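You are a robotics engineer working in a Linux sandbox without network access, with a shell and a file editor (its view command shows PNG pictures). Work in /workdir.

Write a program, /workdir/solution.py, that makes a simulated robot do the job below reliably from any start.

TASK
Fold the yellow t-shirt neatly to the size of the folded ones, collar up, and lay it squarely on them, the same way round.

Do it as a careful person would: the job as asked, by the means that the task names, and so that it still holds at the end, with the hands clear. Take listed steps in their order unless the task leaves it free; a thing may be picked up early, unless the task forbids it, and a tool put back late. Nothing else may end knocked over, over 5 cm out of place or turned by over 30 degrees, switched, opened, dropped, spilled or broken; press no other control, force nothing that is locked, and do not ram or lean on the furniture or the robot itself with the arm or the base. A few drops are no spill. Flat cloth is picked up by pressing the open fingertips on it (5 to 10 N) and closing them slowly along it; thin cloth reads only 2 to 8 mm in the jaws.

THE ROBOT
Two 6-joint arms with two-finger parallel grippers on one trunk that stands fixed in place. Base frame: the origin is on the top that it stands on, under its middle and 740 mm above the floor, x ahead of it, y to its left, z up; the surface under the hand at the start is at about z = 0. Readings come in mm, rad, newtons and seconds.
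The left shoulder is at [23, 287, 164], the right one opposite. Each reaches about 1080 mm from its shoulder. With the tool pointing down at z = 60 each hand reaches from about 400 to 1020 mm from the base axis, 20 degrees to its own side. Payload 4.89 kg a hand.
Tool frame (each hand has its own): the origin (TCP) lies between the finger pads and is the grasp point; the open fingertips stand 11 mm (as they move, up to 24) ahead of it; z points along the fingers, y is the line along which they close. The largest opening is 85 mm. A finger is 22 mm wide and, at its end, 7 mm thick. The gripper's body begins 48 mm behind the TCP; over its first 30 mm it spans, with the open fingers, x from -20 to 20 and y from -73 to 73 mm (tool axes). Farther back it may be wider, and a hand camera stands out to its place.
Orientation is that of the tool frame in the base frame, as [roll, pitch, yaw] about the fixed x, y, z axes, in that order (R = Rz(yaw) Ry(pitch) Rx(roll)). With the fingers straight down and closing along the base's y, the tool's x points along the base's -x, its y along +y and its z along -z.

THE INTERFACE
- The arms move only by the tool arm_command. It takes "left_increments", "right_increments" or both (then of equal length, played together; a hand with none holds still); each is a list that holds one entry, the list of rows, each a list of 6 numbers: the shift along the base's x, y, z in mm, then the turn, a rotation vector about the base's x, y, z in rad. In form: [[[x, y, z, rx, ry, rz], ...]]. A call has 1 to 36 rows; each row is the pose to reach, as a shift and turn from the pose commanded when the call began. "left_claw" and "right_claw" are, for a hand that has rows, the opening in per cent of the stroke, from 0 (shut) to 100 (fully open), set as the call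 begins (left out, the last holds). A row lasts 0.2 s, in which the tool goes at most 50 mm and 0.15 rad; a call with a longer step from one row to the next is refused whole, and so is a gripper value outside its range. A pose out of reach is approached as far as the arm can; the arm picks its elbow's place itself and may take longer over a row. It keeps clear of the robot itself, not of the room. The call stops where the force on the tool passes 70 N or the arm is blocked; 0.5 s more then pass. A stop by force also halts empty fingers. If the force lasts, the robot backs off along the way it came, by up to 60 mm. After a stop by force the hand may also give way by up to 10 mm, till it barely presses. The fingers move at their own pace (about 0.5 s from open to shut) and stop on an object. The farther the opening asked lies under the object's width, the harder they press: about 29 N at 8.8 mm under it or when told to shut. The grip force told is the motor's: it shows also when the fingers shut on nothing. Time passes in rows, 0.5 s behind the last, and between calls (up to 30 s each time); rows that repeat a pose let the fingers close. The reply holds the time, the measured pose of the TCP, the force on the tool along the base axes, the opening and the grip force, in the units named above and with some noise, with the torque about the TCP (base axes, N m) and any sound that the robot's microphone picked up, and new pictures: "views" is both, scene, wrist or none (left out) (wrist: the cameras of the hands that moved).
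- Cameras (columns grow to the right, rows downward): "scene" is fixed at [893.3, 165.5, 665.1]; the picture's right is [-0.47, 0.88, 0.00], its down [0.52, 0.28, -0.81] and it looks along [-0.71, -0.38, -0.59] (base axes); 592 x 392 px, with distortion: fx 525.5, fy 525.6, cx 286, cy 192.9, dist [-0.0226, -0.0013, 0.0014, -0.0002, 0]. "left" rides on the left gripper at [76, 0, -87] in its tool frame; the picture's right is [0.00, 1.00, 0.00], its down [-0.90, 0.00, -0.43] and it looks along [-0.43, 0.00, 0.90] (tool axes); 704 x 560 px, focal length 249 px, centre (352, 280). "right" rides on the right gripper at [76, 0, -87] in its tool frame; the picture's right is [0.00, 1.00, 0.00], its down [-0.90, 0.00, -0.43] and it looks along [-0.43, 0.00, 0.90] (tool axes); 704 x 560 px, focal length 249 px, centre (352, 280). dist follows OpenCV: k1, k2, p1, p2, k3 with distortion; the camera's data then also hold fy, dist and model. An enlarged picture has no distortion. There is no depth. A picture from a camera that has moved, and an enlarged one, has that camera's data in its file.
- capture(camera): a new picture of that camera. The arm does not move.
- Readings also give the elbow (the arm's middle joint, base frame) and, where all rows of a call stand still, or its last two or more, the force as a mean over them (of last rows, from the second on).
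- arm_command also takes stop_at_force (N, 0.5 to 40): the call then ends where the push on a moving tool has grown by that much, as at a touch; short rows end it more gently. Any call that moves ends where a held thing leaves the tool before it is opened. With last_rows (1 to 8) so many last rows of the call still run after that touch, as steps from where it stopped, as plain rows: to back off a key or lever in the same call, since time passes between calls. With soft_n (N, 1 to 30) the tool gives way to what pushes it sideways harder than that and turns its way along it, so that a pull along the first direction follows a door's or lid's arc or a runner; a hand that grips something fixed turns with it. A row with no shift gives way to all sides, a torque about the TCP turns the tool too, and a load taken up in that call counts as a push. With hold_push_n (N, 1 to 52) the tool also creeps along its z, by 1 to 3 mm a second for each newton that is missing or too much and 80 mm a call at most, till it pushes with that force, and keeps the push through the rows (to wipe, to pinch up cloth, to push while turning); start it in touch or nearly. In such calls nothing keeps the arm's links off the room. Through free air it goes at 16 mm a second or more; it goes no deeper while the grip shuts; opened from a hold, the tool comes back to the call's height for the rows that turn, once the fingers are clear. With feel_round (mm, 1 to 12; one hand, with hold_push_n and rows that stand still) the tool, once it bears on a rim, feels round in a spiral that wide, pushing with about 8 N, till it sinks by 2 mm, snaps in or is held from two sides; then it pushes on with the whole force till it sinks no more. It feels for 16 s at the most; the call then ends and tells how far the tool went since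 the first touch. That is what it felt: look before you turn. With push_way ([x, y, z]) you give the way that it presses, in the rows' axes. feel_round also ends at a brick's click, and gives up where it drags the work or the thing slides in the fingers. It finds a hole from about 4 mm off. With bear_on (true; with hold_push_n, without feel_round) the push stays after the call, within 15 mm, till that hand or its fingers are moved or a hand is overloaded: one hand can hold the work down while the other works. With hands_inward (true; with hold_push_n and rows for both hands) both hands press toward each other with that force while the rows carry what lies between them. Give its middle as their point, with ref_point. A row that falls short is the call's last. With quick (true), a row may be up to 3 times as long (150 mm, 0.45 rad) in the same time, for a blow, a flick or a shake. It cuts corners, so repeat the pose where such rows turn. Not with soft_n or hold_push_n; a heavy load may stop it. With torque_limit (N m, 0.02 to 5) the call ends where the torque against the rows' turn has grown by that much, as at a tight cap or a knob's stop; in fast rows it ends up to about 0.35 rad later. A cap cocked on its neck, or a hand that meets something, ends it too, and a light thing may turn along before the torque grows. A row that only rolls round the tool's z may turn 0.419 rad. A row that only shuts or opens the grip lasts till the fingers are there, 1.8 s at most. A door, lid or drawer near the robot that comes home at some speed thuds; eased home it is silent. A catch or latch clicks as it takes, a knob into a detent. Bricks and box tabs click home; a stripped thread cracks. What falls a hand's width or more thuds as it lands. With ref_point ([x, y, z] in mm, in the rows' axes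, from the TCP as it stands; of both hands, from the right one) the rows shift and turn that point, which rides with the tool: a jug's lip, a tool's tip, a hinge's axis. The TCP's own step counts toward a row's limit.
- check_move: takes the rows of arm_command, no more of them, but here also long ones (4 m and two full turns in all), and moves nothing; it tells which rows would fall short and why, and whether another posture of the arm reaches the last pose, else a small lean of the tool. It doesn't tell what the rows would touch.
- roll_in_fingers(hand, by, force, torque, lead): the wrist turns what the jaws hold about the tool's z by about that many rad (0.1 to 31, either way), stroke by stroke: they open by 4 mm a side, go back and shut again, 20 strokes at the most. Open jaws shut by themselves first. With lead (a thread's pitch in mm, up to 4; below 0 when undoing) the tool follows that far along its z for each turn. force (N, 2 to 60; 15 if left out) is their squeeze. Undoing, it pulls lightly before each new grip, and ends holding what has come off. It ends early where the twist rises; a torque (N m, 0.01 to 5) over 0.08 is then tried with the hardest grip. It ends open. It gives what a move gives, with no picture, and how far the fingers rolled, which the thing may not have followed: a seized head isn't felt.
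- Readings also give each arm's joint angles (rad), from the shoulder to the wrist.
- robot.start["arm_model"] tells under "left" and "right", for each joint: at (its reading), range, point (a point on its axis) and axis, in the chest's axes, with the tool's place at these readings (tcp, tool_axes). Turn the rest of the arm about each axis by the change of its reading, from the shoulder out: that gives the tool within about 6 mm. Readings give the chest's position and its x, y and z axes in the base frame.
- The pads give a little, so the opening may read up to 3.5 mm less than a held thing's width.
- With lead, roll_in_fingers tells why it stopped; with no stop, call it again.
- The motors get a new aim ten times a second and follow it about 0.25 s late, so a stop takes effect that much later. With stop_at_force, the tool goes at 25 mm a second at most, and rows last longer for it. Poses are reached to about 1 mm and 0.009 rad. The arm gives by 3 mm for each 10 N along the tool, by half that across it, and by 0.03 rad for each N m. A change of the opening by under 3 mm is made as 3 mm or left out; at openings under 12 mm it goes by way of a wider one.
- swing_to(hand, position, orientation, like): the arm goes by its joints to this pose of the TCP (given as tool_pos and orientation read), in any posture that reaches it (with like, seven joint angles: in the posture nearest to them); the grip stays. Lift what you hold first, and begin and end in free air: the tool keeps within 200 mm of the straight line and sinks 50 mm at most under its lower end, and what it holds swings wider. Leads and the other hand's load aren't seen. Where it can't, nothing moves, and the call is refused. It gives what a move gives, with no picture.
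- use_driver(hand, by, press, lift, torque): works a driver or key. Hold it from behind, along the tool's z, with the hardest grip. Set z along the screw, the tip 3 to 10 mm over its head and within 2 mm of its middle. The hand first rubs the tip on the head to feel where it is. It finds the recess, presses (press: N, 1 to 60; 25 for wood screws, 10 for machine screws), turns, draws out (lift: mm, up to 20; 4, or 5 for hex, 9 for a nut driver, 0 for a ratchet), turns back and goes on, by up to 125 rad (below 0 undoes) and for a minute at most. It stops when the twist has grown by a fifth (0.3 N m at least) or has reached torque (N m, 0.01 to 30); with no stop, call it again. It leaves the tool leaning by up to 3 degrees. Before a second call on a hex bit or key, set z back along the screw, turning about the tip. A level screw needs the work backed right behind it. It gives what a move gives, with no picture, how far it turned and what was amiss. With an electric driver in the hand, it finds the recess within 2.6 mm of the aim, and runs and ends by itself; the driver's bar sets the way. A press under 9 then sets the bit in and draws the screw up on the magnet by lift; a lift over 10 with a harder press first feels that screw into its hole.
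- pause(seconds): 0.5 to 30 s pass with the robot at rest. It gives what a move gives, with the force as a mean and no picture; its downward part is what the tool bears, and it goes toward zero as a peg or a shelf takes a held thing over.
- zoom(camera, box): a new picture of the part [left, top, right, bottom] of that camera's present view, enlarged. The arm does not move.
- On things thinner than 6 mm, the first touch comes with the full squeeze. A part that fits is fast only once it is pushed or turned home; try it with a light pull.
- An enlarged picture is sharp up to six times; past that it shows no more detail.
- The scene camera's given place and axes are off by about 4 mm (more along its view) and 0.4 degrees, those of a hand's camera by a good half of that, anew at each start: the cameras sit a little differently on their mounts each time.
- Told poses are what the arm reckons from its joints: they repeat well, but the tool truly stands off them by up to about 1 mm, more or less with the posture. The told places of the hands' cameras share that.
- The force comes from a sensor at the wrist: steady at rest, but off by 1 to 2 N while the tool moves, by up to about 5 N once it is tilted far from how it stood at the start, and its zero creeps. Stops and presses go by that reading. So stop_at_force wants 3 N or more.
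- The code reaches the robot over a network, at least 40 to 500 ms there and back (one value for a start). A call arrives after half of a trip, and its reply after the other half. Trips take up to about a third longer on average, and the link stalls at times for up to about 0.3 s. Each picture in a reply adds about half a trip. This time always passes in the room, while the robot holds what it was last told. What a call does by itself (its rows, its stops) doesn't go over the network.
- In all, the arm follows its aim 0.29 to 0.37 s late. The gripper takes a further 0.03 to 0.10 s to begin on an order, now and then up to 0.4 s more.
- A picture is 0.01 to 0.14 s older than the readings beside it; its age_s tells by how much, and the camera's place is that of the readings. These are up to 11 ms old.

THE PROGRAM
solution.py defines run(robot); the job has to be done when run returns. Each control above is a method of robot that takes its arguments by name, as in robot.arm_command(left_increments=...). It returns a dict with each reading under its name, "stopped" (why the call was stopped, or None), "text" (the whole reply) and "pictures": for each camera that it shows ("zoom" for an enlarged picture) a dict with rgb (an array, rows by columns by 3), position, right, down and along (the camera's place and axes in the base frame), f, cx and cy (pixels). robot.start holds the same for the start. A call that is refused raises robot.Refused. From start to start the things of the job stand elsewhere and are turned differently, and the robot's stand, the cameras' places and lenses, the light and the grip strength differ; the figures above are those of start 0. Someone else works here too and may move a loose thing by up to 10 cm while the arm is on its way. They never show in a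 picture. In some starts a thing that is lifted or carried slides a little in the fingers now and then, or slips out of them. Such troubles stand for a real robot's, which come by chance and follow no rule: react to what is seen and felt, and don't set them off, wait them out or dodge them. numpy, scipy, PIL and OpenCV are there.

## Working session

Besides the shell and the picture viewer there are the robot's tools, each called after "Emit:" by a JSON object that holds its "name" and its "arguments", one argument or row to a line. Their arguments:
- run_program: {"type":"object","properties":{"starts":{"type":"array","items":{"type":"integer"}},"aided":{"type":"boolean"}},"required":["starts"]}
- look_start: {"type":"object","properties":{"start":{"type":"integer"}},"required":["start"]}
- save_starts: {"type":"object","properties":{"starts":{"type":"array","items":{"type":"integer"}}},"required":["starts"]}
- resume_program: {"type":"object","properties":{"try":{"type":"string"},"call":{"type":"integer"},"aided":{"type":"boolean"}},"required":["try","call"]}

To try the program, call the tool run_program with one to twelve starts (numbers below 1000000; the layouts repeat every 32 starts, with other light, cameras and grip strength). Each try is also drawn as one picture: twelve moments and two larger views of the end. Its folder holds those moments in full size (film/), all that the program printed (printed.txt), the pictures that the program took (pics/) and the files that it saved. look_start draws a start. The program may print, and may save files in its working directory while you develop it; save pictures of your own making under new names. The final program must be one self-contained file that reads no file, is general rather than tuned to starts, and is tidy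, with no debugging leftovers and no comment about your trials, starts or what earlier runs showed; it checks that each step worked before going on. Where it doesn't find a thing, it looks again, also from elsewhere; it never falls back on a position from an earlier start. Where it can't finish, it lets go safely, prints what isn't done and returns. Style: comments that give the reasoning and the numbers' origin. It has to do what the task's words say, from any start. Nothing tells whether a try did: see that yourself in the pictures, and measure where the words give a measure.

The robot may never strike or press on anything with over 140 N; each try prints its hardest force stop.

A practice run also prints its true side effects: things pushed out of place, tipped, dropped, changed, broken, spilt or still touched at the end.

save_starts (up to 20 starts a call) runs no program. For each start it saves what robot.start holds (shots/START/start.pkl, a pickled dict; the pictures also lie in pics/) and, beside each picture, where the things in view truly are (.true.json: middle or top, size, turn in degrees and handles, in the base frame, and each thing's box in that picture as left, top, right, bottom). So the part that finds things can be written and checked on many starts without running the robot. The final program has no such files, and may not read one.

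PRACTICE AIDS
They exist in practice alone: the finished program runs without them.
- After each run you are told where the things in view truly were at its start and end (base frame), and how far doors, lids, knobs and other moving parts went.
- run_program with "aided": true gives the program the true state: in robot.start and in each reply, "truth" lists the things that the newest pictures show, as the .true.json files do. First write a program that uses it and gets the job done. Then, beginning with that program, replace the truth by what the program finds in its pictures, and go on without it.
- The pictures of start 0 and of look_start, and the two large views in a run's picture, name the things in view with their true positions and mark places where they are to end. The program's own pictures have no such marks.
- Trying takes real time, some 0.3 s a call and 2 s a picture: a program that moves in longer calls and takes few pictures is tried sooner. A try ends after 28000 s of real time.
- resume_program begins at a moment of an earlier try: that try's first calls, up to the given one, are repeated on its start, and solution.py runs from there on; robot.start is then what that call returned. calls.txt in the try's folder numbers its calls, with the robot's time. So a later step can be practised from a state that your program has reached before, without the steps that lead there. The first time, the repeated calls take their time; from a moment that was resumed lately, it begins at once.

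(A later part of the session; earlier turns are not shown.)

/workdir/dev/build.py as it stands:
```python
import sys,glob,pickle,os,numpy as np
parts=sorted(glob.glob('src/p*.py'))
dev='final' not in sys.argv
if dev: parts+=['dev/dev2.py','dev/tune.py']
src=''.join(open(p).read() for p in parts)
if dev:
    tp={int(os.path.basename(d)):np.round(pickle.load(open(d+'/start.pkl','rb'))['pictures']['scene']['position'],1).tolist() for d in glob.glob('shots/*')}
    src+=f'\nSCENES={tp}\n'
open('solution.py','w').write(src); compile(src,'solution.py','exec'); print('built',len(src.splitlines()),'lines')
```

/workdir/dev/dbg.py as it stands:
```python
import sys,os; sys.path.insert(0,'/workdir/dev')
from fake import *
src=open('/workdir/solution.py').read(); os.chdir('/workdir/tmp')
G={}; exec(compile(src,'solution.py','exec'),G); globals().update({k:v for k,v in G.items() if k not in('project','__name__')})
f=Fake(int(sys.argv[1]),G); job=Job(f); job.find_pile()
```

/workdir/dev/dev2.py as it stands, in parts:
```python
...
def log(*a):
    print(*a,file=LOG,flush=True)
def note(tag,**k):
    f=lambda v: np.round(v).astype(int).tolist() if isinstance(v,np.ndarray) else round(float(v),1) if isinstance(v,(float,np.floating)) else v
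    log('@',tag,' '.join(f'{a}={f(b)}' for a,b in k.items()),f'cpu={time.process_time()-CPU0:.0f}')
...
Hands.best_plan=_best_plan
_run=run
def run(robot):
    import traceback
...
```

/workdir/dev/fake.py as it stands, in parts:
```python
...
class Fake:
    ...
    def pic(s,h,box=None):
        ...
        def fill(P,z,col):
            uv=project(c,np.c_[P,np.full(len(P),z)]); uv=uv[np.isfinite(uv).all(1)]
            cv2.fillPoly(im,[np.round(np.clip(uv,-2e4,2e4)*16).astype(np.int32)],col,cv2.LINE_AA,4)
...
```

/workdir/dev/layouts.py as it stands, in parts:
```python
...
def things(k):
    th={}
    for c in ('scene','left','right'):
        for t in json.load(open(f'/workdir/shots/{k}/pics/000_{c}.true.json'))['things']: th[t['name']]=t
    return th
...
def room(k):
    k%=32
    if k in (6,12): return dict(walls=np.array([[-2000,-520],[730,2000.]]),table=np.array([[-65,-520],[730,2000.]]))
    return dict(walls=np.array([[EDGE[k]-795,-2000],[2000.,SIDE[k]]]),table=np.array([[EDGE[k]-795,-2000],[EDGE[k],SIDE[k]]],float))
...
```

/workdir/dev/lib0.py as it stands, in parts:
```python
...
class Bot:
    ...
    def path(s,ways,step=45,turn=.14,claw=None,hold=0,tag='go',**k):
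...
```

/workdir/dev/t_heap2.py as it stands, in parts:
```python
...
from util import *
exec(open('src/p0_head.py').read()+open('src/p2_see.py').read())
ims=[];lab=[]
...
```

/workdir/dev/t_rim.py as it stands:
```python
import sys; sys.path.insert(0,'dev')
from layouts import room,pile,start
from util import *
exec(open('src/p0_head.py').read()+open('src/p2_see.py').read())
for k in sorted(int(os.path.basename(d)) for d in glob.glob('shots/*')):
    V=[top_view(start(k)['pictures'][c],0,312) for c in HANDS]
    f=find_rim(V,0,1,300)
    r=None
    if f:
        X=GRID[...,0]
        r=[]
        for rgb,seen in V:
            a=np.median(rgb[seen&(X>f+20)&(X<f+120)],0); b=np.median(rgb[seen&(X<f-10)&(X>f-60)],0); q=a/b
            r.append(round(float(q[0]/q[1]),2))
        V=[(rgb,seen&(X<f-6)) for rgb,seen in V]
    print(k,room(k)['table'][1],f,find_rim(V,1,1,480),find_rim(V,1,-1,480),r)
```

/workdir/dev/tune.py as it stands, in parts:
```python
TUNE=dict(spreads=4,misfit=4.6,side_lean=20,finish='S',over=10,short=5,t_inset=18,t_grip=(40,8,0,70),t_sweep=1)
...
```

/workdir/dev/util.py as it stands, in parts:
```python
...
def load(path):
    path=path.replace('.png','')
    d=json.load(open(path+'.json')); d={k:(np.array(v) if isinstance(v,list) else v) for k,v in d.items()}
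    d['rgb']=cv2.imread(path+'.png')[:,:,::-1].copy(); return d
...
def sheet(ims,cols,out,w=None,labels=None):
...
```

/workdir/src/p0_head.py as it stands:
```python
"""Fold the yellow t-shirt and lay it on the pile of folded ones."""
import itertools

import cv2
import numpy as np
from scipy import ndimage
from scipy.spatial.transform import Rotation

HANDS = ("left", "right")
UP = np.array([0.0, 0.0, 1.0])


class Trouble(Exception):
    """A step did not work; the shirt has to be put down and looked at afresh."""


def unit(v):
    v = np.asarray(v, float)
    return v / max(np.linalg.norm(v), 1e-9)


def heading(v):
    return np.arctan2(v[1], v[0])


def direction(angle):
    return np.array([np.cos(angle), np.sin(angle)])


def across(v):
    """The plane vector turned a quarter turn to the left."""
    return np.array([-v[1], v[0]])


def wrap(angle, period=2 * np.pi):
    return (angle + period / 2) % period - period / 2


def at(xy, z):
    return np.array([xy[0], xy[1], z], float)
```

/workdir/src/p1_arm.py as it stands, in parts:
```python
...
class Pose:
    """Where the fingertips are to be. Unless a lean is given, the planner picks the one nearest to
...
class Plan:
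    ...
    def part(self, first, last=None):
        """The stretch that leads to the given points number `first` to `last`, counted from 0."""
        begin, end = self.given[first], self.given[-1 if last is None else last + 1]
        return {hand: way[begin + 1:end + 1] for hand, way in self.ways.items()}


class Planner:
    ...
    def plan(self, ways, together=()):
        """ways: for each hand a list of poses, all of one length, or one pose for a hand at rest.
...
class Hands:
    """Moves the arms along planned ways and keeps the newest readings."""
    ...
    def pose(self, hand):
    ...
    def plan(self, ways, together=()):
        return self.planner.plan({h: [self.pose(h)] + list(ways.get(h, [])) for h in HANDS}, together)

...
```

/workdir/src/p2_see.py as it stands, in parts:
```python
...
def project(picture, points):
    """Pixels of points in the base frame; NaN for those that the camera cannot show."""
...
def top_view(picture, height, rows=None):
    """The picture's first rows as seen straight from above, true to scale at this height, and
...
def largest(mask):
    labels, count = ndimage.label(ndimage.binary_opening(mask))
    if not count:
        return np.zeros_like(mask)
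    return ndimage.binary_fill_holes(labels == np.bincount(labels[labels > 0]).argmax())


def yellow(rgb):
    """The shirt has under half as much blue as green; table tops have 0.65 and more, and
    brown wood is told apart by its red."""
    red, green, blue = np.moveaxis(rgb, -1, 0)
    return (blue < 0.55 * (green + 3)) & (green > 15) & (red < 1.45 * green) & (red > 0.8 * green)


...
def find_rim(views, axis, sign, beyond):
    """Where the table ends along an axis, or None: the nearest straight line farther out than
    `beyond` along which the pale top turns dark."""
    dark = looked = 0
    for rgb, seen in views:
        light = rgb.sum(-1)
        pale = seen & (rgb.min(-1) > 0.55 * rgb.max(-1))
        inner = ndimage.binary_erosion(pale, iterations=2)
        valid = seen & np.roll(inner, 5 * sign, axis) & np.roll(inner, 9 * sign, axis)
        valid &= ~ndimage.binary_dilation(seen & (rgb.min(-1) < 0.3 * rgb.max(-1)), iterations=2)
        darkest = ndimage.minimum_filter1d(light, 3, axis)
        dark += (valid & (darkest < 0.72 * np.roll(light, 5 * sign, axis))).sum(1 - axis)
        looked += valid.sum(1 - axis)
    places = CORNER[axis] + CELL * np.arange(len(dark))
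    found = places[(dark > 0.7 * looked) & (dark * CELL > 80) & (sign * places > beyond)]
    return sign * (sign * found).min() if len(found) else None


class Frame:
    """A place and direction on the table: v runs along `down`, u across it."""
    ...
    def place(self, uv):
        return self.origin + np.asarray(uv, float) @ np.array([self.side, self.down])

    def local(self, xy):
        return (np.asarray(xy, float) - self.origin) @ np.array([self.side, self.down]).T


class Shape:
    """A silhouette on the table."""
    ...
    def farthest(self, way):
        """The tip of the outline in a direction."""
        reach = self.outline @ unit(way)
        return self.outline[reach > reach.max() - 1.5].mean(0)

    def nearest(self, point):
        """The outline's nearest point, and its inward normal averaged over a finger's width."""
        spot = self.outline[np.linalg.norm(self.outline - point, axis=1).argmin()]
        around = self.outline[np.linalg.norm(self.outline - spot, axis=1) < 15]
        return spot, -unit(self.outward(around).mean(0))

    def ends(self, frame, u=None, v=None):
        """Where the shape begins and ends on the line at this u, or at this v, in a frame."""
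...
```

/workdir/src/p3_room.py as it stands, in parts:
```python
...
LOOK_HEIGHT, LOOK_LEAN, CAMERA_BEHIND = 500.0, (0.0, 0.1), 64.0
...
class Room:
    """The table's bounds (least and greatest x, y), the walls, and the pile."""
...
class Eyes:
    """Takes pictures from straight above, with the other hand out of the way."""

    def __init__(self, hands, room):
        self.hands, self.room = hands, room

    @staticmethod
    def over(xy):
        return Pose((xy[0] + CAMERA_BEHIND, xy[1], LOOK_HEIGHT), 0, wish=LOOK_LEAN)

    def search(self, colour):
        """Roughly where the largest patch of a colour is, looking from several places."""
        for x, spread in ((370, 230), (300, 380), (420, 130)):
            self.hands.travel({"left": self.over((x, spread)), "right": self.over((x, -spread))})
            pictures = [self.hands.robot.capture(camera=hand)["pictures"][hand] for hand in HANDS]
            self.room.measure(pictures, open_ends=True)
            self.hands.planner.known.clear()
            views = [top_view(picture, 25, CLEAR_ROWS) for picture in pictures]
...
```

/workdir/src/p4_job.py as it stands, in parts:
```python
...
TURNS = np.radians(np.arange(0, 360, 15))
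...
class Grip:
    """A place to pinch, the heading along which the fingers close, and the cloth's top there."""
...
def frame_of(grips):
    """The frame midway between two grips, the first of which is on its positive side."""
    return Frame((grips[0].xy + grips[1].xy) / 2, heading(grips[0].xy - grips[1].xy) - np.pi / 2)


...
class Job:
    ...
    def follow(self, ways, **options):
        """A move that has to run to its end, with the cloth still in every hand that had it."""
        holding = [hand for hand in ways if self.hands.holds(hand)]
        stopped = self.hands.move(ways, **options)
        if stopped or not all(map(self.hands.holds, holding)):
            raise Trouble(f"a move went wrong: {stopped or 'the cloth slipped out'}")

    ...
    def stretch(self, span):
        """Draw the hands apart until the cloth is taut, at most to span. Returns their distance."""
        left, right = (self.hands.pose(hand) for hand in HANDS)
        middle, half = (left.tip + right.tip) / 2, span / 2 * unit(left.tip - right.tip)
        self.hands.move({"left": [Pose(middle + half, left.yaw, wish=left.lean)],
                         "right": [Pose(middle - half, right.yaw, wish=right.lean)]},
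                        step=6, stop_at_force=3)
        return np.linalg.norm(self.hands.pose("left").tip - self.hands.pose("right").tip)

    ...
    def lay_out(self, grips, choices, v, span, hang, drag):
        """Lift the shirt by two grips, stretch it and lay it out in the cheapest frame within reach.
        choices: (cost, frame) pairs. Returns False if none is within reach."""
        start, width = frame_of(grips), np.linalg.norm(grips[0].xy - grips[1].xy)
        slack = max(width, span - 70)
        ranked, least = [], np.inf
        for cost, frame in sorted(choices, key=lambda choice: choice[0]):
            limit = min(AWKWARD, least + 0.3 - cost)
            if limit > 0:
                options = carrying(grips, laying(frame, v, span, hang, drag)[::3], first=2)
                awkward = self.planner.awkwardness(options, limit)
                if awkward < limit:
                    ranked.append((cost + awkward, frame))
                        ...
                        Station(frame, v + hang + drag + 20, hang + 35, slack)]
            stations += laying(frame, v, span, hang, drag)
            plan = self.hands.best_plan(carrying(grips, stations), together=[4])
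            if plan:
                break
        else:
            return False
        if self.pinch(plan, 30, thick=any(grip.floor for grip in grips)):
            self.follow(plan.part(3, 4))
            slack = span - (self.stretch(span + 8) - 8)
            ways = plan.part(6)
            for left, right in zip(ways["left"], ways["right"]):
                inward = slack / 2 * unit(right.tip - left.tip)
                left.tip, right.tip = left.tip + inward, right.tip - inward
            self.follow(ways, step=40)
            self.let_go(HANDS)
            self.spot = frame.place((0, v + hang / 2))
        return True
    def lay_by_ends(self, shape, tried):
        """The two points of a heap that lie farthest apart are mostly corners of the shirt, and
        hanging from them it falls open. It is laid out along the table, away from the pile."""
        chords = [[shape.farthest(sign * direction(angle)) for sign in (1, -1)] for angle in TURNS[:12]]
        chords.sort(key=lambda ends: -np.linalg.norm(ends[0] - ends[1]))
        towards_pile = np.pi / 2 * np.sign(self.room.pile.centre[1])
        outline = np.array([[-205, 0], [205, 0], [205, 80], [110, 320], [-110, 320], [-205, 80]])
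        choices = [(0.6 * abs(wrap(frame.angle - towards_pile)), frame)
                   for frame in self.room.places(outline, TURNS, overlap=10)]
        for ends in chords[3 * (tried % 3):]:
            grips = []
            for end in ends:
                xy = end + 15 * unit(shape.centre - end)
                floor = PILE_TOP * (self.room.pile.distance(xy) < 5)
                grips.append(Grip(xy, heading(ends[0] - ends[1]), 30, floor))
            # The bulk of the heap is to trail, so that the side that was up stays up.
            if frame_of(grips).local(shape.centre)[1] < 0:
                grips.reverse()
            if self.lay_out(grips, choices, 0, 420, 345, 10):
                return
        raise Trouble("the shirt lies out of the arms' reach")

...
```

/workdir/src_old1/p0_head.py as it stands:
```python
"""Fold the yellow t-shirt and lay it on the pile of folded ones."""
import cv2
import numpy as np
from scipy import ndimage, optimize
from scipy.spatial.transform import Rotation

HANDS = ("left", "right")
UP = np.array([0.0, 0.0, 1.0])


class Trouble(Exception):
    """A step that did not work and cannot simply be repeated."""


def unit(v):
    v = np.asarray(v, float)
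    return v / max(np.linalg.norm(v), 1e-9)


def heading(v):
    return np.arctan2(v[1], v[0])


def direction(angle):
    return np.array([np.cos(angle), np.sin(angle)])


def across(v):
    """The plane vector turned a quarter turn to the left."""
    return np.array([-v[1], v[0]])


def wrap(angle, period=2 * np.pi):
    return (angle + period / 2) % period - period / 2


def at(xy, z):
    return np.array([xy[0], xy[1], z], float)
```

View /workdir/tmp/a.png

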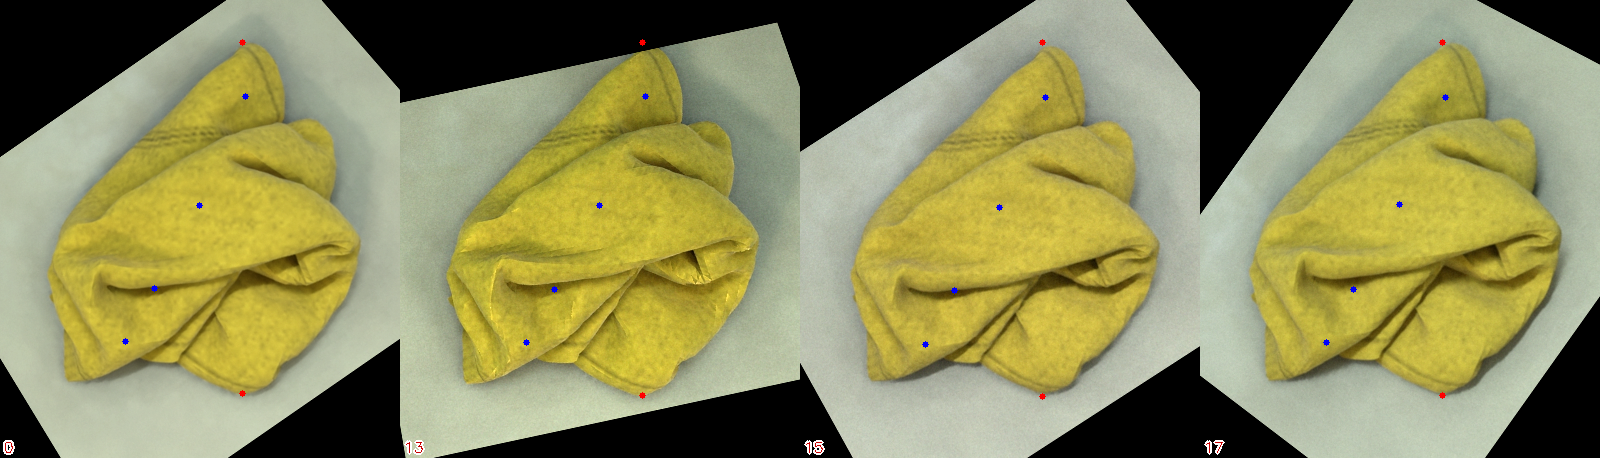

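```bash
cd /workdir && python3 - <<'E'
import re
p='dev/fake.py'; s=open(p).read()
s=re.sub(r"HEAP=np.array\(.*\n","HEAP=np.load('/workdir/tmp/heap.npy')\n",s,1); open(p,'w').write(s)
p='src/p4_job.py'; s=open(p).read()
s=s.replace('''        chords = [[shape.farthest(sign * direction(angle)) for sign in (1, -1)] for angle in TURNS[:12]]
        chords.sort(key=lambda ends: -np.linalg.norm(ends[0] - ends[1]))
''','''        chords = shape.chords()
        note("chords", l=np.array([np.linalg.norm(a - b) for a, b in chords]))
''').replace("for ends in chords[3 * (tried % 3):]:","for ends in (chords * 2)[(tried + TUNE['chord']) % len(chords):]:")
open(p,'w').write(s)
p='src/p2_see.py'; s=open(p).read()
s=s.replace('''    def nearest(self, point):''','''    def chords(self):
        """Pairs of tips that point away from each other, longest first."""
        angles = np.radians(np.arange(180))
        widths = ndimage.gaussian_filter1d(np.ptp(self.outline @ direction(angles), axis=0), 2, mode="wrap")
        peaks = np.nonzero(widths == ndimage.maximum_filter1d(widths, 21, mode="wrap"))[0]
        return [[self.farthest(sign * direction(angles[i])) for sign in (1, -1)]
                for i in sorted(peaks, key=lambda i: -widths[i])]

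    def nearest(self, point):''')
open(p,'w').write(s)
E
cat >> dev/t_heap2.py <<'E'
E
python3 - <<'E'
import sys; sys.path.insert(0,'/workdir/dev'); import os; os.chdir('/workdir')
from layouts import things
from util import *
exec(open('src/p0_head.py').read()+open('src/p2_see.py').read())
for k in (0,13,15,17,18,19,21,25,26,29,8,9):
    c=load(f'runs/006_start{k}/pics/002_zoom.png'); t=things(k)['yellow t-shirt']; C=np.array(t['corners'])[:,:2]; oc=np.array(t['own_corners'])[:,:2]
    i,j=max(((i,j) for i in range(4) for j in range(4)),key=lambda ij:np.linalg.norm(C[ij[0]]-C[ij[1]]))
    A,B=sorted([C[i],C[j]],key=lambda p:np.linalg.norm(oc[2:]-p,axis=1).min()); F=Frame(A,heading(B-A))
    rgb,seen=top_view(c,4); S=Shape(largest(yellow(rgb)&seen),rgb)
    angles=np.radians(np.arange(-40,140,6))
    print(k,np.ptp(F.local(S.outline)@direction(np.pi/2+angles),axis=0).round().astype(int))
    print('   ',[(round(np.linalg.norm(e[0]-e[1])),F.local(e).round().astype(int).tolist()) for e in S.chords()])
E
```

```text
0 [196 208 220 230 238 244 247 248 254 263 268 272 272 270 265 257 250 245
 237 227 222 222 220 216 211 206 201 196 190 187]
    [(271, [[12, 1], [-123, 236]])]
13 [195 207 217 226 233 238 243 245 253 262 268 271 272 270 265 257 251 245
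 237 227 222 221 219 215 210 205 200 193 190 185]
    [(271, [[13, 2], [-122, 237]])]
15 [193 204 216 226 234 239 243 243 250 258 265 268 269 267 262 254 247 242
 235 225 218 218 216 212 207 203 199 194 188 185]
    [(268, [[14, 4], [-121, 236]])]
17 [196 207 218 228 235 240 244 246 253 262 268 271 271 269 265 258 252 246
 238 228 221 221 220 215 210 205 201 194 188 186]
    [(271, [[17, 2], [-123, 234]])]
18 [195 206 215 223 228 231 234 237 246 257 264 269 270 269 265 258 254 248
 240 234 229 227 223 219 212 206 202 196 190 187]
    [(269, [[18, 8], [-126, 235]])]
19 [195 207 219 228 236 241 245 245 251 260 266 269 270 267 262 254 247 242
 234 223 217 217 215 212 209 205 200 194 188 185]
    [(269, [[15, 3], [-119, 236]])]
21 [199 211 222 232 239 245 248 249 256 265 271 274 274 272 267 259 253 247
 239 229 223 222 220 215 210 207 202 197 191 187]
    [(273, [[12, 2], [-123, 239]])]
25 [198 209 221 231 239 244 247 248 256 265 272 276 276 274 268 260 254 249
 241 235 229 227 224 219 212 206 201 195 189 187]
    [(275, [[15, -4], [-125, 232]])]
26 [198 209 221 230 238 243 246 248 254 263 269 272 272 269 264 257 251 245
 237 227 221 220 219 214 210 206 202 196 189 187]
    [(271, [[9, 0], [-127, 234]])]
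29 [196 208 219 228 237 243 246 248 254 263 269 273 274 272 267 260 254 248
 240 232 228 225 222 217 211 205 201 195 190 186]
    [(273, [[13, 2], [-125, 237]])]
8 [197 208 218 229 238 244 247 248 254 262 268 272 272 270 265 257 252 246
 238 229 224 223 220 215 209 204 200 195 189 186]
    [(271, [[14, -3], [-120, 233]])]
9 [195 206 218 227 235 241 244 245 251 259 264 267 268 265 260 253 246 241
 233 223 216 215 214 211 208 203 198 193 187 184]
    [(266, [[9, 6], [-123, 237]])]<stdin>:3: DeprecationWarning: 'count' is passed as positional argument
```

```bash
cd /workdir && python3 - <<'E'
import sys; sys.path.insert(0,'/workdir/dev')
from layouts import things
from util import *
exec(open('src/p0_head.py').read()+open('src/p2_see.py').read())
cands=[]
for k in range(32):
    t=things(k)['yellow t-shirt']; C=np.array(t['corners'])[:,:2]; oc=np.array(t['own_corners'])[:,:2]
    i,j=max(((i,j) for i in range(4) for j in range(4)),key=lambda ij:np.linalg.norm(C[ij[0]]-C[ij[1]]))
    A,B=sorted([C[i],C[j]],key=lambda p:np.linalg.norm(oc[2:]-p,axis=1).min()); F=Frame(A,heading(B-A))
    for cam in ('left','right','scene'):
        c=load(f'shots/{k}/pics/000_{cam}.png'); p=F.local(c['position'][:2]); P=at(F.place((-110,225)),15)
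        uv=project(c,P[None])[0]
        if np.isfinite(uv).all() and 60<uv[0]<c['rgb'].shape[1]-60 and 50<uv[1]<(300 if cam!='scene' else 340):
            cands.append((np.degrees(heading(p-(-110,225))),np.linalg.norm(p-(-110,225)),c['position'][2],k,cam,uv,c,F))
ims=[];lab=[]
for want in (60,110,160,200,-110,-40):
    b=min(cands,key=lambda q:abs(wrap(np.radians(q[0]-want)))*300-min(q[1]/q[2],1)*200+0.1*np.hypot(q[1],q[2]))
    print(np.round(b[:3]),b[3:5]); c=b[6]; uv=b[5]; r=int(130*c['f']/np.hypot(b[1],b[2]))
    im=cv2.getRectSubPix(c['rgb'],(2*r,2*r),tuple(map(float,uv))); im=cv2.resize(im,(400,400),interpolation=cv2.INTER_CUBIC)
    im=np.clip(im*(220/np.percentile(im,97)),0,255).astype(np.uint8)
    for z in (0,20,40):
        q=(project(c,at(b[7].place((-121,235)),z)[None])[0]-uv)*200/r+200; cv2.circle(im,tuple(q.astype(int)),2,(255,0,0),-1)
    ims.append(im); lab.append(f'{b[3]} {b[4]}')
sheet(ims,3,'tmp/a.png',labels=lab)
print(things(0)['yellow t-shirt'])
E
```

```text
[ 62. 739. 651.] (4, 'scene')
[113. 177. 362.] (23, 'right')
[138. 291. 451.] (7, 'right')
[-154.  571. 1174.] (18, 'scene')
[-154.  571. 1174.] (18, 'scene')
[-35. 348. 422.] (17, 'left')
{'name': 'yellow t-shirt', 'centre': [361.0, -59.0, 26.0], 'corners': [[470.0, -102.0, 5.0], [429.0, 15.0, 31.0], [268.0, 38.0, 8.0], [320.0, -167.0, 8.0]], 'top_z': 73.0, 'own_corners': [[344.0, -52.0, 1.0], [374.0, -111.0, 1.0], [393.0, -149.0, 5.0], [300.0, 18.0, 1.0]], 'lies_open': 0.24, 'neck': [353.0, -174.0, 1.0], 'box': [415, 47, 617, 211]}
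```

View /workdir/tmp/a.png

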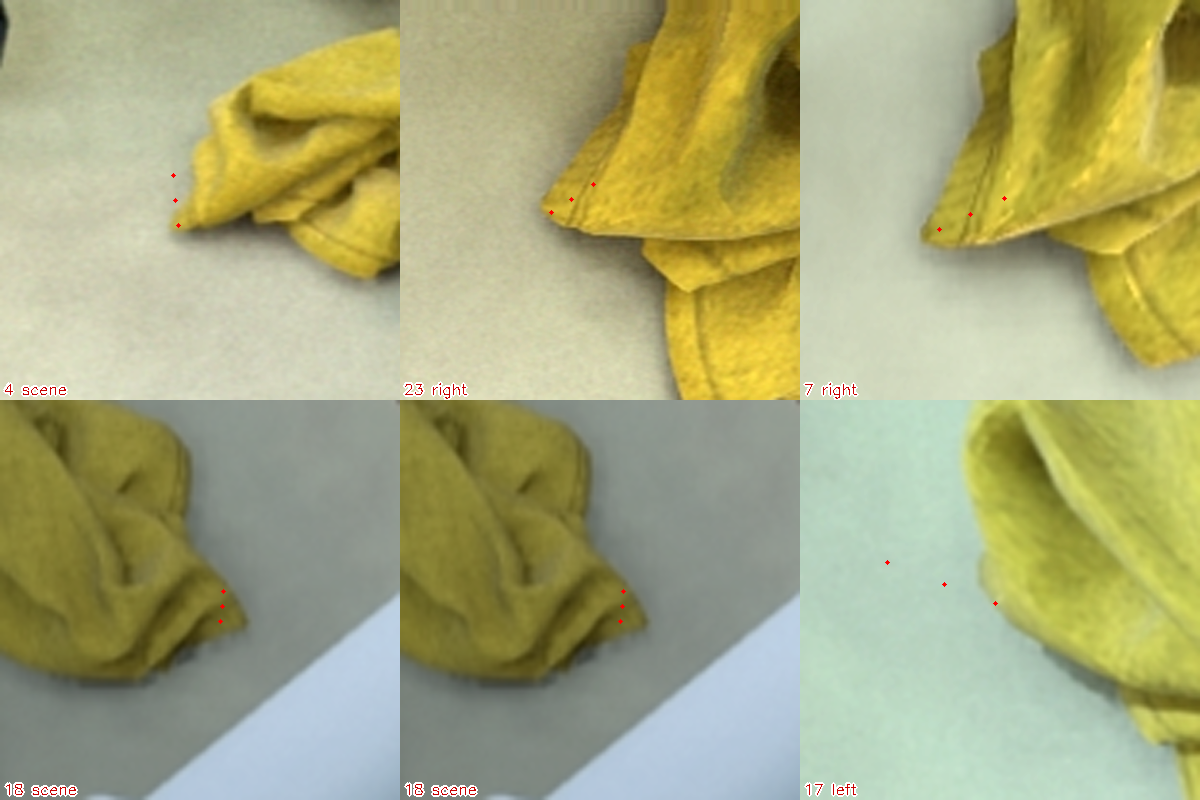

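```bash
cd /workdir && python3 - <<'E'
p='src/p4_job.py'; s=open(p).read()
s=s.replace("slack = max(width, span - 70)","slack = max(width, min(span - 70, 350))")
s=s.replace("grips.append(Grip(xy, heading(ends[0] - ends[1]), 30, floor))","grips.append(Grip(xy, heading(ends[0] - ends[1]) + np.radians(TUNE['close1']), 30, floor))")
s=s.replace("xy = end + 15 * unit(shape.centre - end)","xy = end + TUNE['inset1'] * unit(shape.centre - end)")
s=s.replace("if frame_of(grips).local(shape.centre)[1] < 0:","if frame_of(grips).local(shape.centre)[1] * TUNE['trail'] < 0:")
s=s.replace("if self.lay_out(grips, choices, 0, 420, 345, 10):","if self.lay_out(grips, choices, 0, TUNE['span1'], 345, TUNE['drag1']):")
s=s.replace("self.follow(plan.part(3, 4))\n            slack","self.follow(plan.part(3, 4), views='scene')\n            slack")
s=s.replace("step=6, stop_at_force=3)","step=6, stop_at_force=3, views='scene')")
s=s.replace("(0.6 * abs(wrap(frame.angle - towards_pile)), frame)","(0.6 * abs(wrap(frame.angle - (np.pi if TUNE['lab'] else towards_pile))), frame)")
open(p,'w').write(s)
E
cat > dev/tune.py <<'E'
TUNE=dict(spreads=2,misfit=4.6,side_lean=20,finish='S',over=10,short=5,t_inset=18,t_grip=(40,8,0,70),t_sweep=1,chord=0,close1=0,inset1=15,trail=1,span1=500,drag1=10,lab=1)
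VARS={6:{},12:{},38:dict(close1=90),44:dict(close1=90),70:dict(trail=-1),76:dict(trail=-1,close1=90),102:dict(inset1=32),108:dict(inset1=32,close1=90),134:dict(span1=420),140:dict(span1=420,inset1=45),166:dict(drag1=50),172:dict(inset1=45,close1=90)}
E
python3 dev/build.py && OMP_NUM_THREADS=1 python3 dev/fake.py 6 12 70 76 140; grep '^@' tmp/f6/log.txt tmp/f12/log.txt | cut -c1-220
```

```text
built 1262 lines
not done: the arms have no room for a move
EXC Trouble('the arms have no room for a move')
6 13s sim 71 [] cost ['0.7'] ['@ trouble why=the arms have no room for a move cpu=11']
not done: the arms have no room for a move
EXC Trouble('the arms have no room for a move')
12 11s sim 71 [] cost ['0.9'] ['@ trouble why=the arms have no room for a move cpu=9']
not done: the shirt does not come to lie flat
70 10s sim 56 ['132'] cost ['0.3', '0.4'] ['@ trouble why=the shirt does not come to lie flat cpu=10']
not done: the shirt does not come to lie flat
76 12s sim 60 ['222'] cost ['0.7', '0.4'] ['@ trouble why=the shirt does not come to lie flat cpu=12']
not done: the arms have no room for a move
EXC Trouble('the arms have no room for a move')
140 14s sim 68 [] cost ['0.9'] ['@ trouble why=the arms have no room for a move cpu=12']
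tmp/f6/log.txt:@ room table=[[-220, -520], [682, 900]] pile=[256, -247] angle=149.0 size=[184, 220] cpu=2
tmp/f6/log.txt:@ goals n=80 best=[[7, 0, 409, 100], [7, 0, 409, 125], [14, 0, 409, 150]] cpu=5
tmp/f6/log.txt:@ spread area=34428.0 misfit=237.6 print=0.0 at=[-186, -35] angle=208.7 cpu=7
tmp/f6/log.txt:@ chords l=[264] cpu=7
tmp/f6/log.txt:@ plan gap=17.6 cost=0.7 yaw=[[9, 0], [9, 0]] end=[[538, 451, 10], [538, -49, 10]] lean=[[0, 0], [0, 0]] cpu=9
tmp/f6/log.txt:@ trouble why=the arms have no room for a move cpu=11
tmp/f12/log.txt:@ room table=[[-220, -520], [682, 900]] pile=[229, -243] angle=170.0 size=[184, 221] cpu=2
tmp/f12/log.txt:@ goals n=78 best=[[7, 0, 409, 100], [7, 0, 409, 125], [14, 0, 409, 150]] cpu=5
tmp/f12/log.txt:@ spread area=34380.0 misfit=237.5 print=0.0 at=[-142, -164] angle=230.4 cpu=6
tmp/f12/log.txt:@ chords l=[264] cpu=6
tmp/f12/log.txt:@ plan gap=19.6 cost=0.9 yaw=[[32, 0], [32, 0]] end=[[538, 451, 10], [538, -49, 10]] lean=[[0, 0], [0, 0]] cpu=8
tmp/f12/log.txt:@ trouble why=the arms have no room for a move cpu=9
```

```bash
cd /workdir && tail -32 tmp/f6/log.txt | cut -c1-200; cat > /tmp/d.py <<'E'
exec(open('/workdir/dev/dbg.py').read())
print(Room(f.start).table, job.room.table)
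E
python3 /tmp/d.py 6
```

```text
    shape = self.eyes.look(self.spot, yellow, height)
  File "solution.py", line 765, in look
    self.hands.travel({hand: self.over(centre), other: parked(other)})
    ~~~~~~~~~~~~~~~~~^^^^^^^^^^^^^^^^^^^^^^^^^^^^^^^^^^^^^^^^^^^^^^^^^
  File "solution.py", line 426, in travel
    stopped = stopped or self.move({hand: [pose]})
                         ~~~~~~~~~^^^^^^^^^^^^^^^^
  File "solution.py", line 381, in move
    raise Trouble("the arms have no room for a move")
Trouble: the arms have no room for a move

During handling of the above exception, another exception occurred:

Traceback (most recent call last):
  File "solution.py", line 1256, in run
    try: _run(Spy(robot))
         ~~~~^^^^^^^^^^^^
  File "solution.py", line 1216, in run
    job.find_shirt()
    ~~~~~~~~~~~~~~^^
  File "solution.py", line 880, in find_shirt
    shape = self.eyes.look(self.spot, yellow, height)
  File "solution.py", line 765, in look
    self.hands.travel({hand: self.over(centre), other: parked(other)})
    ~~~~~~~~~~~~~~~~~^^^^^^^^^^^^^^^^^^^^^^^^^^^^^^^^^^^^^^^^^^^^^^^^^
  File "solution.py", line 426, in travel
    stopped = stopped or self.move({hand: [pose]})
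                         ~~~~~~~~~^^^^^^^^^^^^^^^^
  File "solution.py", line 381, in move
    raise Trouble("the arms have no room for a move")
Trouble: the arms have no room for a move

[[-220. -524.]
 [ 730.  520.]] [[-220. -520.]
 [ 682.  900.]]
```

```bash
cd /workdir && python3 - <<'E'
p='dev/fake.py'; s=open(p).read()
s=s.replace("uv=project(c,np.c_[P,np.full(len(P),z)]); uv=uv[np.isfinite(uv).all(1)]","P=np.concatenate([np.linspace(a,b,30) for a,b in zip(P,np.roll(P,-1,0))]) if len(P)==4 else P\n            uv=project(c,np.c_[P,np.full(len(P),z)]); uv=uv[np.isfinite(uv).all(1)]")
open(p,'w').write(s)
p='dev/dev2.py'; s=open(p).read()
s=s.replace("_run=run\n","""_mv=Hands.move
def _move(self,ways,*a,**k):
    try: return _mv(self,ways,*a,**k)
    except Trouble:
        f=lambda p:(np.round(p.tip).astype(int).tolist(),round(np.degrees(p.yaw)),None if p.lean is None or isinstance(p.lean,str) else np.degrees(p.lean).round().astype(int).tolist())
        log('@ noroom',round(self.plan(ways).gap),{h:f(self.pose(h)) for h in HANDS},'->',{h:[f(p) for p in w[-2:]] for h,w in ways.items()}); raise
Hands.move=_move
_run=run
""")
open(p,'w').write(s)
E
python3 dev/build.py && OMP_NUM_THREADS=1 python3 dev/fake.py 6 12 140; grep '^@' tmp/f6/log.txt  | cut -c1-320
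```

```text
built 1269 lines
not done: the arms have no room for a move
EXC Trouble('the arms have no room for a move')
6 13s sim 71 [] cost ['0.7'] ['@ trouble why=the arms have no room for a move cpu=11']
not done: the arms have no room for a move
EXC Trouble('the arms have no room for a move')
12 11s sim 71 [] cost ['0.9'] ['@ trouble why=the arms have no room for a move cpu=10']
not done: the arms have no room for a move
EXC Trouble('the arms have no room for a move')
140 10s sim 68 [] cost ['0.9'] ['@ trouble why=the arms have no room for a move cpu=8']
@ room table=[[-220, -520], [682, 900]] pile=[256, -247] angle=149.0 size=[184, 220] cpu=2
@ goals n=80 best=[[7, 0, 409, 100], [7, 0, 409, 125], [14, 0, 409, 150]] cpu=5
@ spread area=34428.0 misfit=237.6 print=0.0 at=[-186, -35] angle=208.7 cpu=7
@ chords l=[264] cpu=7
@ plan gap=17.6 cost=0.7 yaw=[[9, 0], [9, 0]] end=[[538, 451, 10], [538, -49, 10]] lean=[[0, 0], [0, 0]] cpu=9
@ noroom -54 {'left': ([450, 340, 330], 0, [0, 0]), 'right': ([450, -340, 330], 0, [-4, 7])} -> {'left': [([737, 239, 500], 0, None)]}
@ trouble why=the arms have no room for a move cpu=11
@ noroom -54 {'left': ([450, 340, 330], 0, [0, 0]), 'right': ([450, -340, 330], 0, [-4, 7])} -> {'left': [([737, 239, 500], 0, None)]}
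```

```bash
cd /workdir && python3 - <<'E'
p='src/p2_see.py'; s=open(p).read()
s=s.replace("        valid = seen & np.roll(inner, 5 * sign, axis) & np.roll(inner, 9 * sign, axis)\n","        valid = ndimage.binary_erosion(seen, iterations=3)\n        valid &= np.roll(inner, 5 * sign, axis) & np.roll(inner, 9 * sign, axis)\n")
open(p,'w').write(s)
p='src/p3_room.py'; s=open(p).read()
s=s.replace('''    @staticmethod
    def over(xy):
        return Pose((xy[0] + CAMERA_BEHIND, xy[1], LOOK_HEIGHT), 0, wish=LOOK_LEAN)
''','''    def over(self, xy):
        """The pose with the camera above a place, or as near to that as the room allows."""
        tip = np.clip((xy[0] + CAMERA_BEHIND, xy[1]), self.room.walls[0] + 110, self.room.walls[1] - 110)
        return Pose((max(tip[0], 260), tip[1], LOOK_HEIGHT), 0, wish=LOOK_LEAN)
''')
open(p,'w').write(s)
E
python3 dev/build.py && (OMP_NUM_THREADS=1 python3 dev/fake.py 6 12 140 38 44 102 & OMP_NUM_THREADS=1 python3 dev/fake.py 70 76 108 134 166 172; wait); grep '^@' tmp/f6/log.txt  | cut -c1-320; python3 dev/t_rim.py | tail -5
```

```text
built 1271 lines
not done: the shirt does not come to lie flat
70 9s sim 62 ['27'] cost ['0.6', '0.3'] ['@ trouble why=the shirt does not come to lie flat cpu=8']
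not done: the shirt does not come to lie flat
6 12s sim 67 ['131'] cost ['0.7', '0.4'] ['@ trouble why=the shirt does not come to lie flat cpu=11']
not done: the shirt lies out of the arms' reach
76 7s sim 12 [] cost [] ["@ trouble why=the shirt lies out of the arms' reach cpu=6"]
not done: the shirt does not come to lie flat
12 11s sim 67 ['132'] cost ['0.9', '0.4'] ['@ trouble why=the shirt does not come to lie flat cpu=11']
not done: the shirt does not come to lie flat
108 10s sim 66 ['132'] cost ['0.9', '0.9'] ['@ trouble why=the shirt does not come to lie flat cpu=10']
not done: the shirt does not come to lie flat
140 9s sim 62 ['130'] cost ['0.9', '1.1'] ['@ trouble why=the shirt does not come to lie flat cpu=8']
not done: the shirt does not come to lie flat
134 10s sim 65 ['132'] cost ['0.7', '0.3'] ['@ trouble why=the shirt does not come to lie flat cpu=9']
not done: the shirt does not come to lie flat
38 10s sim 68 ['131'] cost ['0.7', '0.9'] ['@ trouble why=the shirt does not come to lie flat cpu=9']
not done: the shirt does not come to lie flat
166 10s sim 69 ['132'] cost ['1.1', '0.6'] ['@ trouble why=the shirt does not come to lie flat cpu=9']
not done: the shirt does not come to lie flat
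44 11s sim 68 ['132'] cost ['0.9', '0.9'] ['@ trouble why=the shirt does not come to lie flat cpu=10']
not done: the shirt lies out of the arms' reach
172 8s sim 37 ['130'] cost ['0.9'] ["@ trouble why=the shirt lies out of the arms' reach cpu=8"]
not done: the shirt does not come to lie flat
102 11s sim 68 ['132'] cost ['0.7', '0.7'] ['@ trouble why=the shirt does not come to lie flat cpu=10']
@ room table=[[-220, -520], [730, 900]] pile=[256, -247] angle=149.0 size=[184, 220] cpu=2
@ goals n=91 best=[[0, 0, 409, 100], [0, 15, 409, 77], [0, 15, 409, 102]] cpu=4
@ spread area=34428.0 misfit=237.6 print=0.0 at=[-186, -35] angle=208.7 cpu=5
@ chords l=[264] cpu=5
@ plan gap=17.6 cost=0.7 yaw=[[9, 0], [9, 0]] end=[[538, 451, 10], [538, -49, 10]] lean=[[0, 0], [0, 0]] cpu=7
@ spread area=94836.0 misfit=4.4 print=0.0 at=[765, 155] angle=131.9 cpu=8
@ chords l=[489] cpu=9
@ plan gap=18.1 cost=0.4 yaw=[[-9, -105], [171, 75]] end=[[676, 219, 10], [193, 348, 10]] lean=[[0, -24], [21, 12]] cpu=11
@ trouble why=the shirt does not come to lie flat cpu=11
108 [ 730. 2000.] 732.0 None -530.0 [nan, nan]
134 [ 730. 2000.] 732.0 None -530.0 [0.9, nan]
140 [ 730. 2000.] None None None None
166 [ 730. 2000.] 732.0 None -524.0 [0.89, 0.88]
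172 [ 730. 2000.] None None -522.0 None
numpy/_core/fromnumeric.py:3860: RuntimeWarning: Mean of empty slice.
  return _methods._mean(a, axis=axis, dtype=dtype,
numpy/_core/_methods.py:136: RuntimeWarning: invalid value encountered in divide
  ret = um.true_divide(
```

```bash
cd /workdir && sed -i 's/76:dict(trail=-1,close1=90)/76:dict(span1=460,close1=45)/' dev/tune.py && python3 dev/build.py
```

```text
built 1271 lines
```

Emit:
{"name": "run_program", "arguments": {
  "starts": [6,12,38,44,70,76,102,108,134,140,166,172]
}}

```text
start 6: the program ran to its end; ended at 44 s after 19 calls; force stops 0; side effects: none; picture: runs/014_start6/film.png
truly, at the start (base frame, mm): yellow t-shirt middle [217.0, 48.0, 26.0], its own corners (two of the hem, then the upper outer ends) [[232.0, 36.0, 1.0], [219.0, 102.0, 1.0], [211.0, 143.0, 5.0], [255.0, -43.0, 1.0]], the middle of its top edge [256.0, 157.0, 1.0], 24% lying open; folded teal t-shirt middle [256.0, -247.0, 31.0], turned -121.0 degrees; folded blue t-shirt middle [264.0, -244.0, 10.0], turned -123.0 degrees
truly, at the end (base frame, mm): yellow t-shirt middle [367.0, 121.0, 17.0], its own corners (two of the hem, then the upper outer ends) [[264.0, -2.0, 3.0], [263.0, 126.0, 6.0], [331.0, 327.0, 8.0], [413.0, 0.0, 1.0]], the middle of its top edge [441.0, 239.0, 2.0], 37% lying open; folded teal t-shirt middle [256.0, -247.0, 31.0], turned -121.0 degrees; folded blue t-shirt middle [264.0, -244.0, 10.0], turned -123.0 degrees
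not done: the arms have no room for a move

start 12: the program ran to its end; ended at 41 s after 19 calls; force stops 0; side effects: none; picture: runs/014_start12/film.png
truly, at the start (base frame, mm): yellow t-shirt middle [203.0, 63.0, 26.0], its own corners (two of the hem, then the upper outer ends) [[221.0, 58.0, 1.0], [184.0, 113.0, 1.0], [161.0, 148.0, 5.0], [273.0, -7.0, 1.0]], the middle of its top edge [197.0, 178.0, 1.0], 24% lying open
truly, at the end (base frame, mm): yellow t-shirt middle [363.0, 91.0, 16.0], its own corners (two of the hem, then the upper outer ends) [[259.0, 8.0, 6.0], [269.0, 145.0, 2.0], [357.0, 315.0, 7.0], [408.0, -86.0, 1.0]], the middle of its top edge [463.0, 110.0, 2.0], 41% lying open; folded teal t-shirt middle [229.0, -243.0, 31.0], turned -100.0 degrees; folded blue t-shirt middle [239.0, -246.0, 10.0], turned -102.0 degrees
not done: the arms have no room for a move

start 38: the program ran to its end; ended at 50 s after 19 calls; force stops 0; side effects: none; picture: runs/014_start38/film.png
truly, at the start (base frame, mm): yellow t-shirt middle [217.0, 48.0, 26.0], its own corners (two of the hem, then the upper outer ends) [[232.0, 36.0, 1.0], [219.0, 102.0, 1.0], [211.0, 143.0, 5.0], [255.0, -43.0, 1.0]], the middle of its top edge [256.0, 157.0, 1.0], 24% lying open; folded teal t-shirt middle [256.0, -247.0, 31.0], turned -121.0 degrees
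truly, at the end (base frame, mm): yellow t-shirt middle [367.0, 143.0, 21.0], its own corners (two of the hem, then the upper outer ends) [[293.0, -7.0, 2.0], [300.0, 202.0, 2.0], [366.0, 270.0, 1.0], [401.0, 14.0, 1.0]], the middle of its top edge [398.0, 250.0, 2.0], 31% lying open; folded teal t-shirt middle [256.0, -247.0, 31.0], turned -121.0 degrees; folded blue t-shirt middle [264.0, -244.0, 10.0], turned -123.0 degrees
not done: the arms have no room for a move

start 44: the program ran to its end; ended at 46 s after 19 calls; force stops 0; side effects: none; picture: runs/014_start44/film.png
truly, at the start (base frame, mm): yellow t-shirt middle [203.0, 63.0, 26.0], its own corners (two of the hem, then the upper outer ends) [[221.0, 58.0, 1.0], [184.0, 113.0, 1.0], [161.0, 148.0, 5.0], [273.0, -7.0, 1.0]], the middle of its top edge [197.0, 178.0, 1.0], 24% lying open
truly, at the end (base frame, mm): yellow t-shirt middle [369.0, 163.0, 18.0], its own corners (two of the hem, then the upper outer ends) [[299.0, -22.0, 2.0], [272.0, 201.0, 3.0], [337.0, 307.0, 1.0], [414.0, 71.0, 1.0]], the middle of its top edge [425.0, 282.0, 37.0], 35% lying open; folded teal t-shirt middle [229.0, -243.0, 31.0], turned -100.0 degrees; folded blue t-shirt middle [239.0, -246.0, 10.0], turned -102.0 degrees
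not done: the arms have no room for a move

start 70: the program ran to its end; ended at 57 s after 19 calls; force stops 0; side effects: none; picture: runs/014_start70/film.png
truly, at the start (base frame, mm): yellow t-shirt middle [217.0, 48.0, 26.0], its own corners (two of the hem, then the upper outer ends) [[232.0, 36.0, 1.0], [219.0, 102.0, 1.0], [211.0, 143.0, 5.0], [255.0, -43.0, 1.0]], the middle of its top edge [256.0, 157.0, 1.0], 24% lying open; folded teal t-shirt middle [256.0, -247.0, 31.0], turned -121.0 degrees; folded blue t-shirt middle [264.0, -244.0, 10.0], turned -123.0 degrees
truly, at the end (base frame, mm): yellow t-shirt middle [417.0, 65.0, 18.0], its own corners (two of the hem, then the upper outer ends) [[273.0, 116.0, 2.0], [370.0, 75.0, 1.0], [580.0, 14.0, 1.0], [335.0, 88.0, 30.0]], the middle of its top edge [561.0, 17.0, 25.0], 35% lying open; folded teal t-shirt middle [256.0, -247.0, 31.0], turned -121.0 degrees; folded blue t-shirt middle [264.0, -244.0, 10.0], turned -123.0 degrees
not done: the arms have no room for a move

start 76: the program ran to its end; ended at 77 s after 29 calls; force stops 0; side effects: none; picture: runs/014_start76/film.png
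truly, at the start (base frame, mm): yellow t-shirt middle [203.0, 63.0, 26.0], its own corners (two of the hem, then the upper outer ends) [[221.0, 58.0, 1.0], [184.0, 113.0, 1.0], [161.0, 148.0, 5.0], [273.0, -7.0, 1.0]], the middle of its top edge [197.0, 178.0, 1.0], 24% lying open
truly, at the end (base frame, mm): yellow t-shirt middle [411.0, -22.0, 5.0], its own corners (two of the hem, then the upper outer ends) [[373.0, 8.0, 2.0], [146.0, -123.0, 4.0], [292.0, 186.0, 3.0], [646.0, -102.0, 13.0]], the middle of its top edge [527.0, 113.0, 2.0], 74% lying open; folded teal t-shirt middle [229.0, -246.0, 31.0], turned -98.0 degrees; folded blue t-shirt middle [239.0, -250.0, 10.0], turned -101.0 degrees
not done: the shirt does not come to lie flat

start 102: the program ran to its end; ended at 50 s after 21 calls; force stops 0; side effects: none; picture: runs/014_start102/film.png
truly, at the start (base frame, mm): yellow t-shirt middle [217.0, 49.0, 26.0], its own corners (two of the hem, then the upper outer ends) [[232.0, 36.0, 1.0], [219.0, 102.0, 1.0], [211.0, 143.0, 5.0], [255.0, -43.0, 1.0]], the middle of its top edge [256.0, 157.0, 1.0], 24% lying open; folded teal t-shirt middle [256.0, -247.0, 31.0], turned -120.0 degrees; folded blue t-shirt middle [264.0, -244.0, 10.0], turned -123.0 degrees
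truly, at the end (base frame, mm): yellow t-shirt middle [313.0, 115.0, 28.0], its own corners (two of the hem, then the upper outer ends) [[240.0, 82.0, 44.0], [146.0, 149.0, 2.0], [274.0, 98.0, 11.0], [401.0, 94.0, 33.0]], the middle of its top edge [364.0, 106.0, 6.0], 25% lying open; folded teal t-shirt middle [256.0, -247.0, 31.0], turned -120.0 degrees; folded blue t-shirt middle [264.0, -244.0, 10.0], turned -123.0 degrees
not done: a move went wrong: stopped in row 14 (left hand): the held thing left the tool; the commanded pose is now the measured one

start 108: the program ran to its end; ended at 44 s after 19 calls; force stops 0; side effects: none; picture: runs/014_start108/film.png
truly, at the start (base frame, mm): yellow t-shirt middle [203.0, 63.0, 26.0], its own corners (two of the hem, then the upper outer ends) [[221.0, 58.0, 1.0], [184.0, 113.0, 1.0], [161.0, 148.0, 5.0], [273.0, -7.0, 1.0]], the middle of its top edge [197.0, 178.0, 1.0], 24% lying open
truly, at the end (base frame, mm): yellow t-shirt middle [360.0, 153.0, 19.0], its own corners (two of the hem, then the upper outer ends) [[296.0, -5.0, 2.0], [303.0, 198.0, 1.0], [386.0, 237.0, 4.0], [408.0, 29.0, 25.0]], the middle of its top edge [406.0, 271.0, 2.0], 31% lying open; folded teal t-shirt middle [229.0, -243.0, 31.0], turned -100.0 degrees; folded blue t-shirt middle [239.0, -246.0, 10.0], turned -102.0 degrees
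not done: the arms have no room for a move

start 134: the program ran to its end; ended at 45 s after 19 calls; force stops 0; side effects: none; picture: runs/014_start134/film.png
truly, at the start (base frame, mm): yellow t-shirt middle [217.0, 49.0, 26.0], its own corners (two of the hem, then the upper outer ends) [[232.0, 36.0, 1.0], [219.0, 102.0, 1.0], [211.0, 143.0, 5.0], [255.0, -43.0, 1.0]], the middle of its top edge [256.0, 157.0, 1.0], 24% lying open; folded teal t-shirt middle [256.0, -247.0, 31.0], turned -120.0 degrees; folded blue t-shirt middle [264.0, -244.0, 10.0], turned -123.0 degrees
truly, at the end (base frame, mm): yellow t-shirt middle [359.0, 143.0, 16.0], its own corners (two of the hem, then the upper outer ends) [[258.0, 15.0, 2.0], [269.0, 198.0, 2.0], [334.0, 330.0, 1.0], [411.0, 14.0, 1.0]], the middle of its top edge [448.0, 259.0, 8.0], 39% lying open; folded teal t-shirt middle [256.0, -247.0, 31.0], turned -120.0 degrees; folded blue t-shirt middle [264.0, -244.0, 10.0], turned -123.0 degrees
not done: the arms have no room for a move

start 140: the program ran to its end; ended at 41 s after 19 calls; force stops 0; side effects: none; picture: runs/014_start140/film.png
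truly, at the start (base frame, mm): yellow t-shirt middle [203.0, 63.0, 26.0], its own corners (two of the hem, then the upper outer ends) [[221.0, 58.0, 1.0], [184.0, 113.0, 1.0], [161.0, 148.0, 5.0], [273.0, -7.0, 1.0]], the middle of its top edge [197.0, 178.0, 1.0], 24% lying open; folded blue t-shirt middle [239.0, -246.0, 10.0], turned -102.0 degrees
truly, at the end (base frame, mm): yellow t-shirt middle [379.0, 170.0, 19.0], its own corners (two of the hem, then the upper outer ends) [[283.0, 35.0, 2.0], [318.0, 157.0, 4.0], [362.0, 324.0, 4.0], [494.0, 112.0, 1.0]], the middle of its top edge [419.0, 265.0, 2.0], 36% lying open; folded teal t-shirt middle [229.0, -243.0, 31.0], turned -100.0 degrees; folded blue t-shirt middle [239.0, -246.0, 10.0], turned -102.0 degrees
not done: the arms have no room for a move

start 166: the program ran to its end; ended at 75 s after 29 calls; force stops 0; side effects: none; picture: runs/014_start166/film.png
truly, at the start (base frame, mm): yellow t-shirt middle [217.0, 48.0, 26.0], its own corners (two of the hem, then the upper outer ends) [[232.0, 36.0, 1.0], [219.0, 102.0, 1.0], [211.0, 143.0, 5.0], [255.0, -43.0, 1.0]], the middle of its top edge [256.0, 157.0, 1.0], 24% lying open
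truly, at the end (base frame, mm): yellow t-shirt middle [411.0, 129.0, 6.0], its own corners (two of the hem, then the upper outer ends) [[598.0, -41.0, 4.0], [306.0, -102.0, 2.0], [208.0, 182.0, 1.0], [586.0, 225.0, 6.0]], the middle of its top edge [364.0, 190.0, 2.0], 78% lying open; folded teal t-shirt middle [256.0, -247.0, 31.0], turned -121.0 degrees; folded blue t-shirt middle [264.0, -244.0, 10.0], turned -123.0 degrees
not done: the shirt does not come to lie flat

start 172: the program ran to its end; ended at 47 s after 19 calls; force stops 0; side effects: none; picture: runs/014_start172/film.png
truly, at the start (base frame, mm): yellow t-shirt middle [203.0, 63.0, 26.0], its own corners (two of the hem, then the upper outer ends) [[221.0, 58.0, 1.0], [184.0, 113.0, 1.0], [161.0, 148.0, 5.0], [273.0, -7.0, 1.0]], the middle of its top edge [197.0, 178.0, 1.0], 24% lying open; folded teal t-shirt middle [229.0, -243.0, 31.0], turned -100.0 degrees; folded blue t-shirt middle [239.0, -246.0, 10.0], turned -102.0 degrees
truly, at the end (base frame, mm): yellow t-shirt middle [367.0, 88.0, 18.0], its own corners (two of the hem, then the upper outer ends) [[273.0, -11.0, 2.0], [276.0, 191.0, 2.0], [355.0, 268.0, 1.0], [380.0, -105.0, 1.0]], the middle of its top edge [391.0, 112.0, 2.0], 36% lying open; folded teal t-shirt middle [229.0, -243.0, 31.0], turned -100.0 degrees; folded blue t-shirt middle [239.0, -246.0, 10.0], turned -102.0 degrees
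not done: the arms have no room for a move
```

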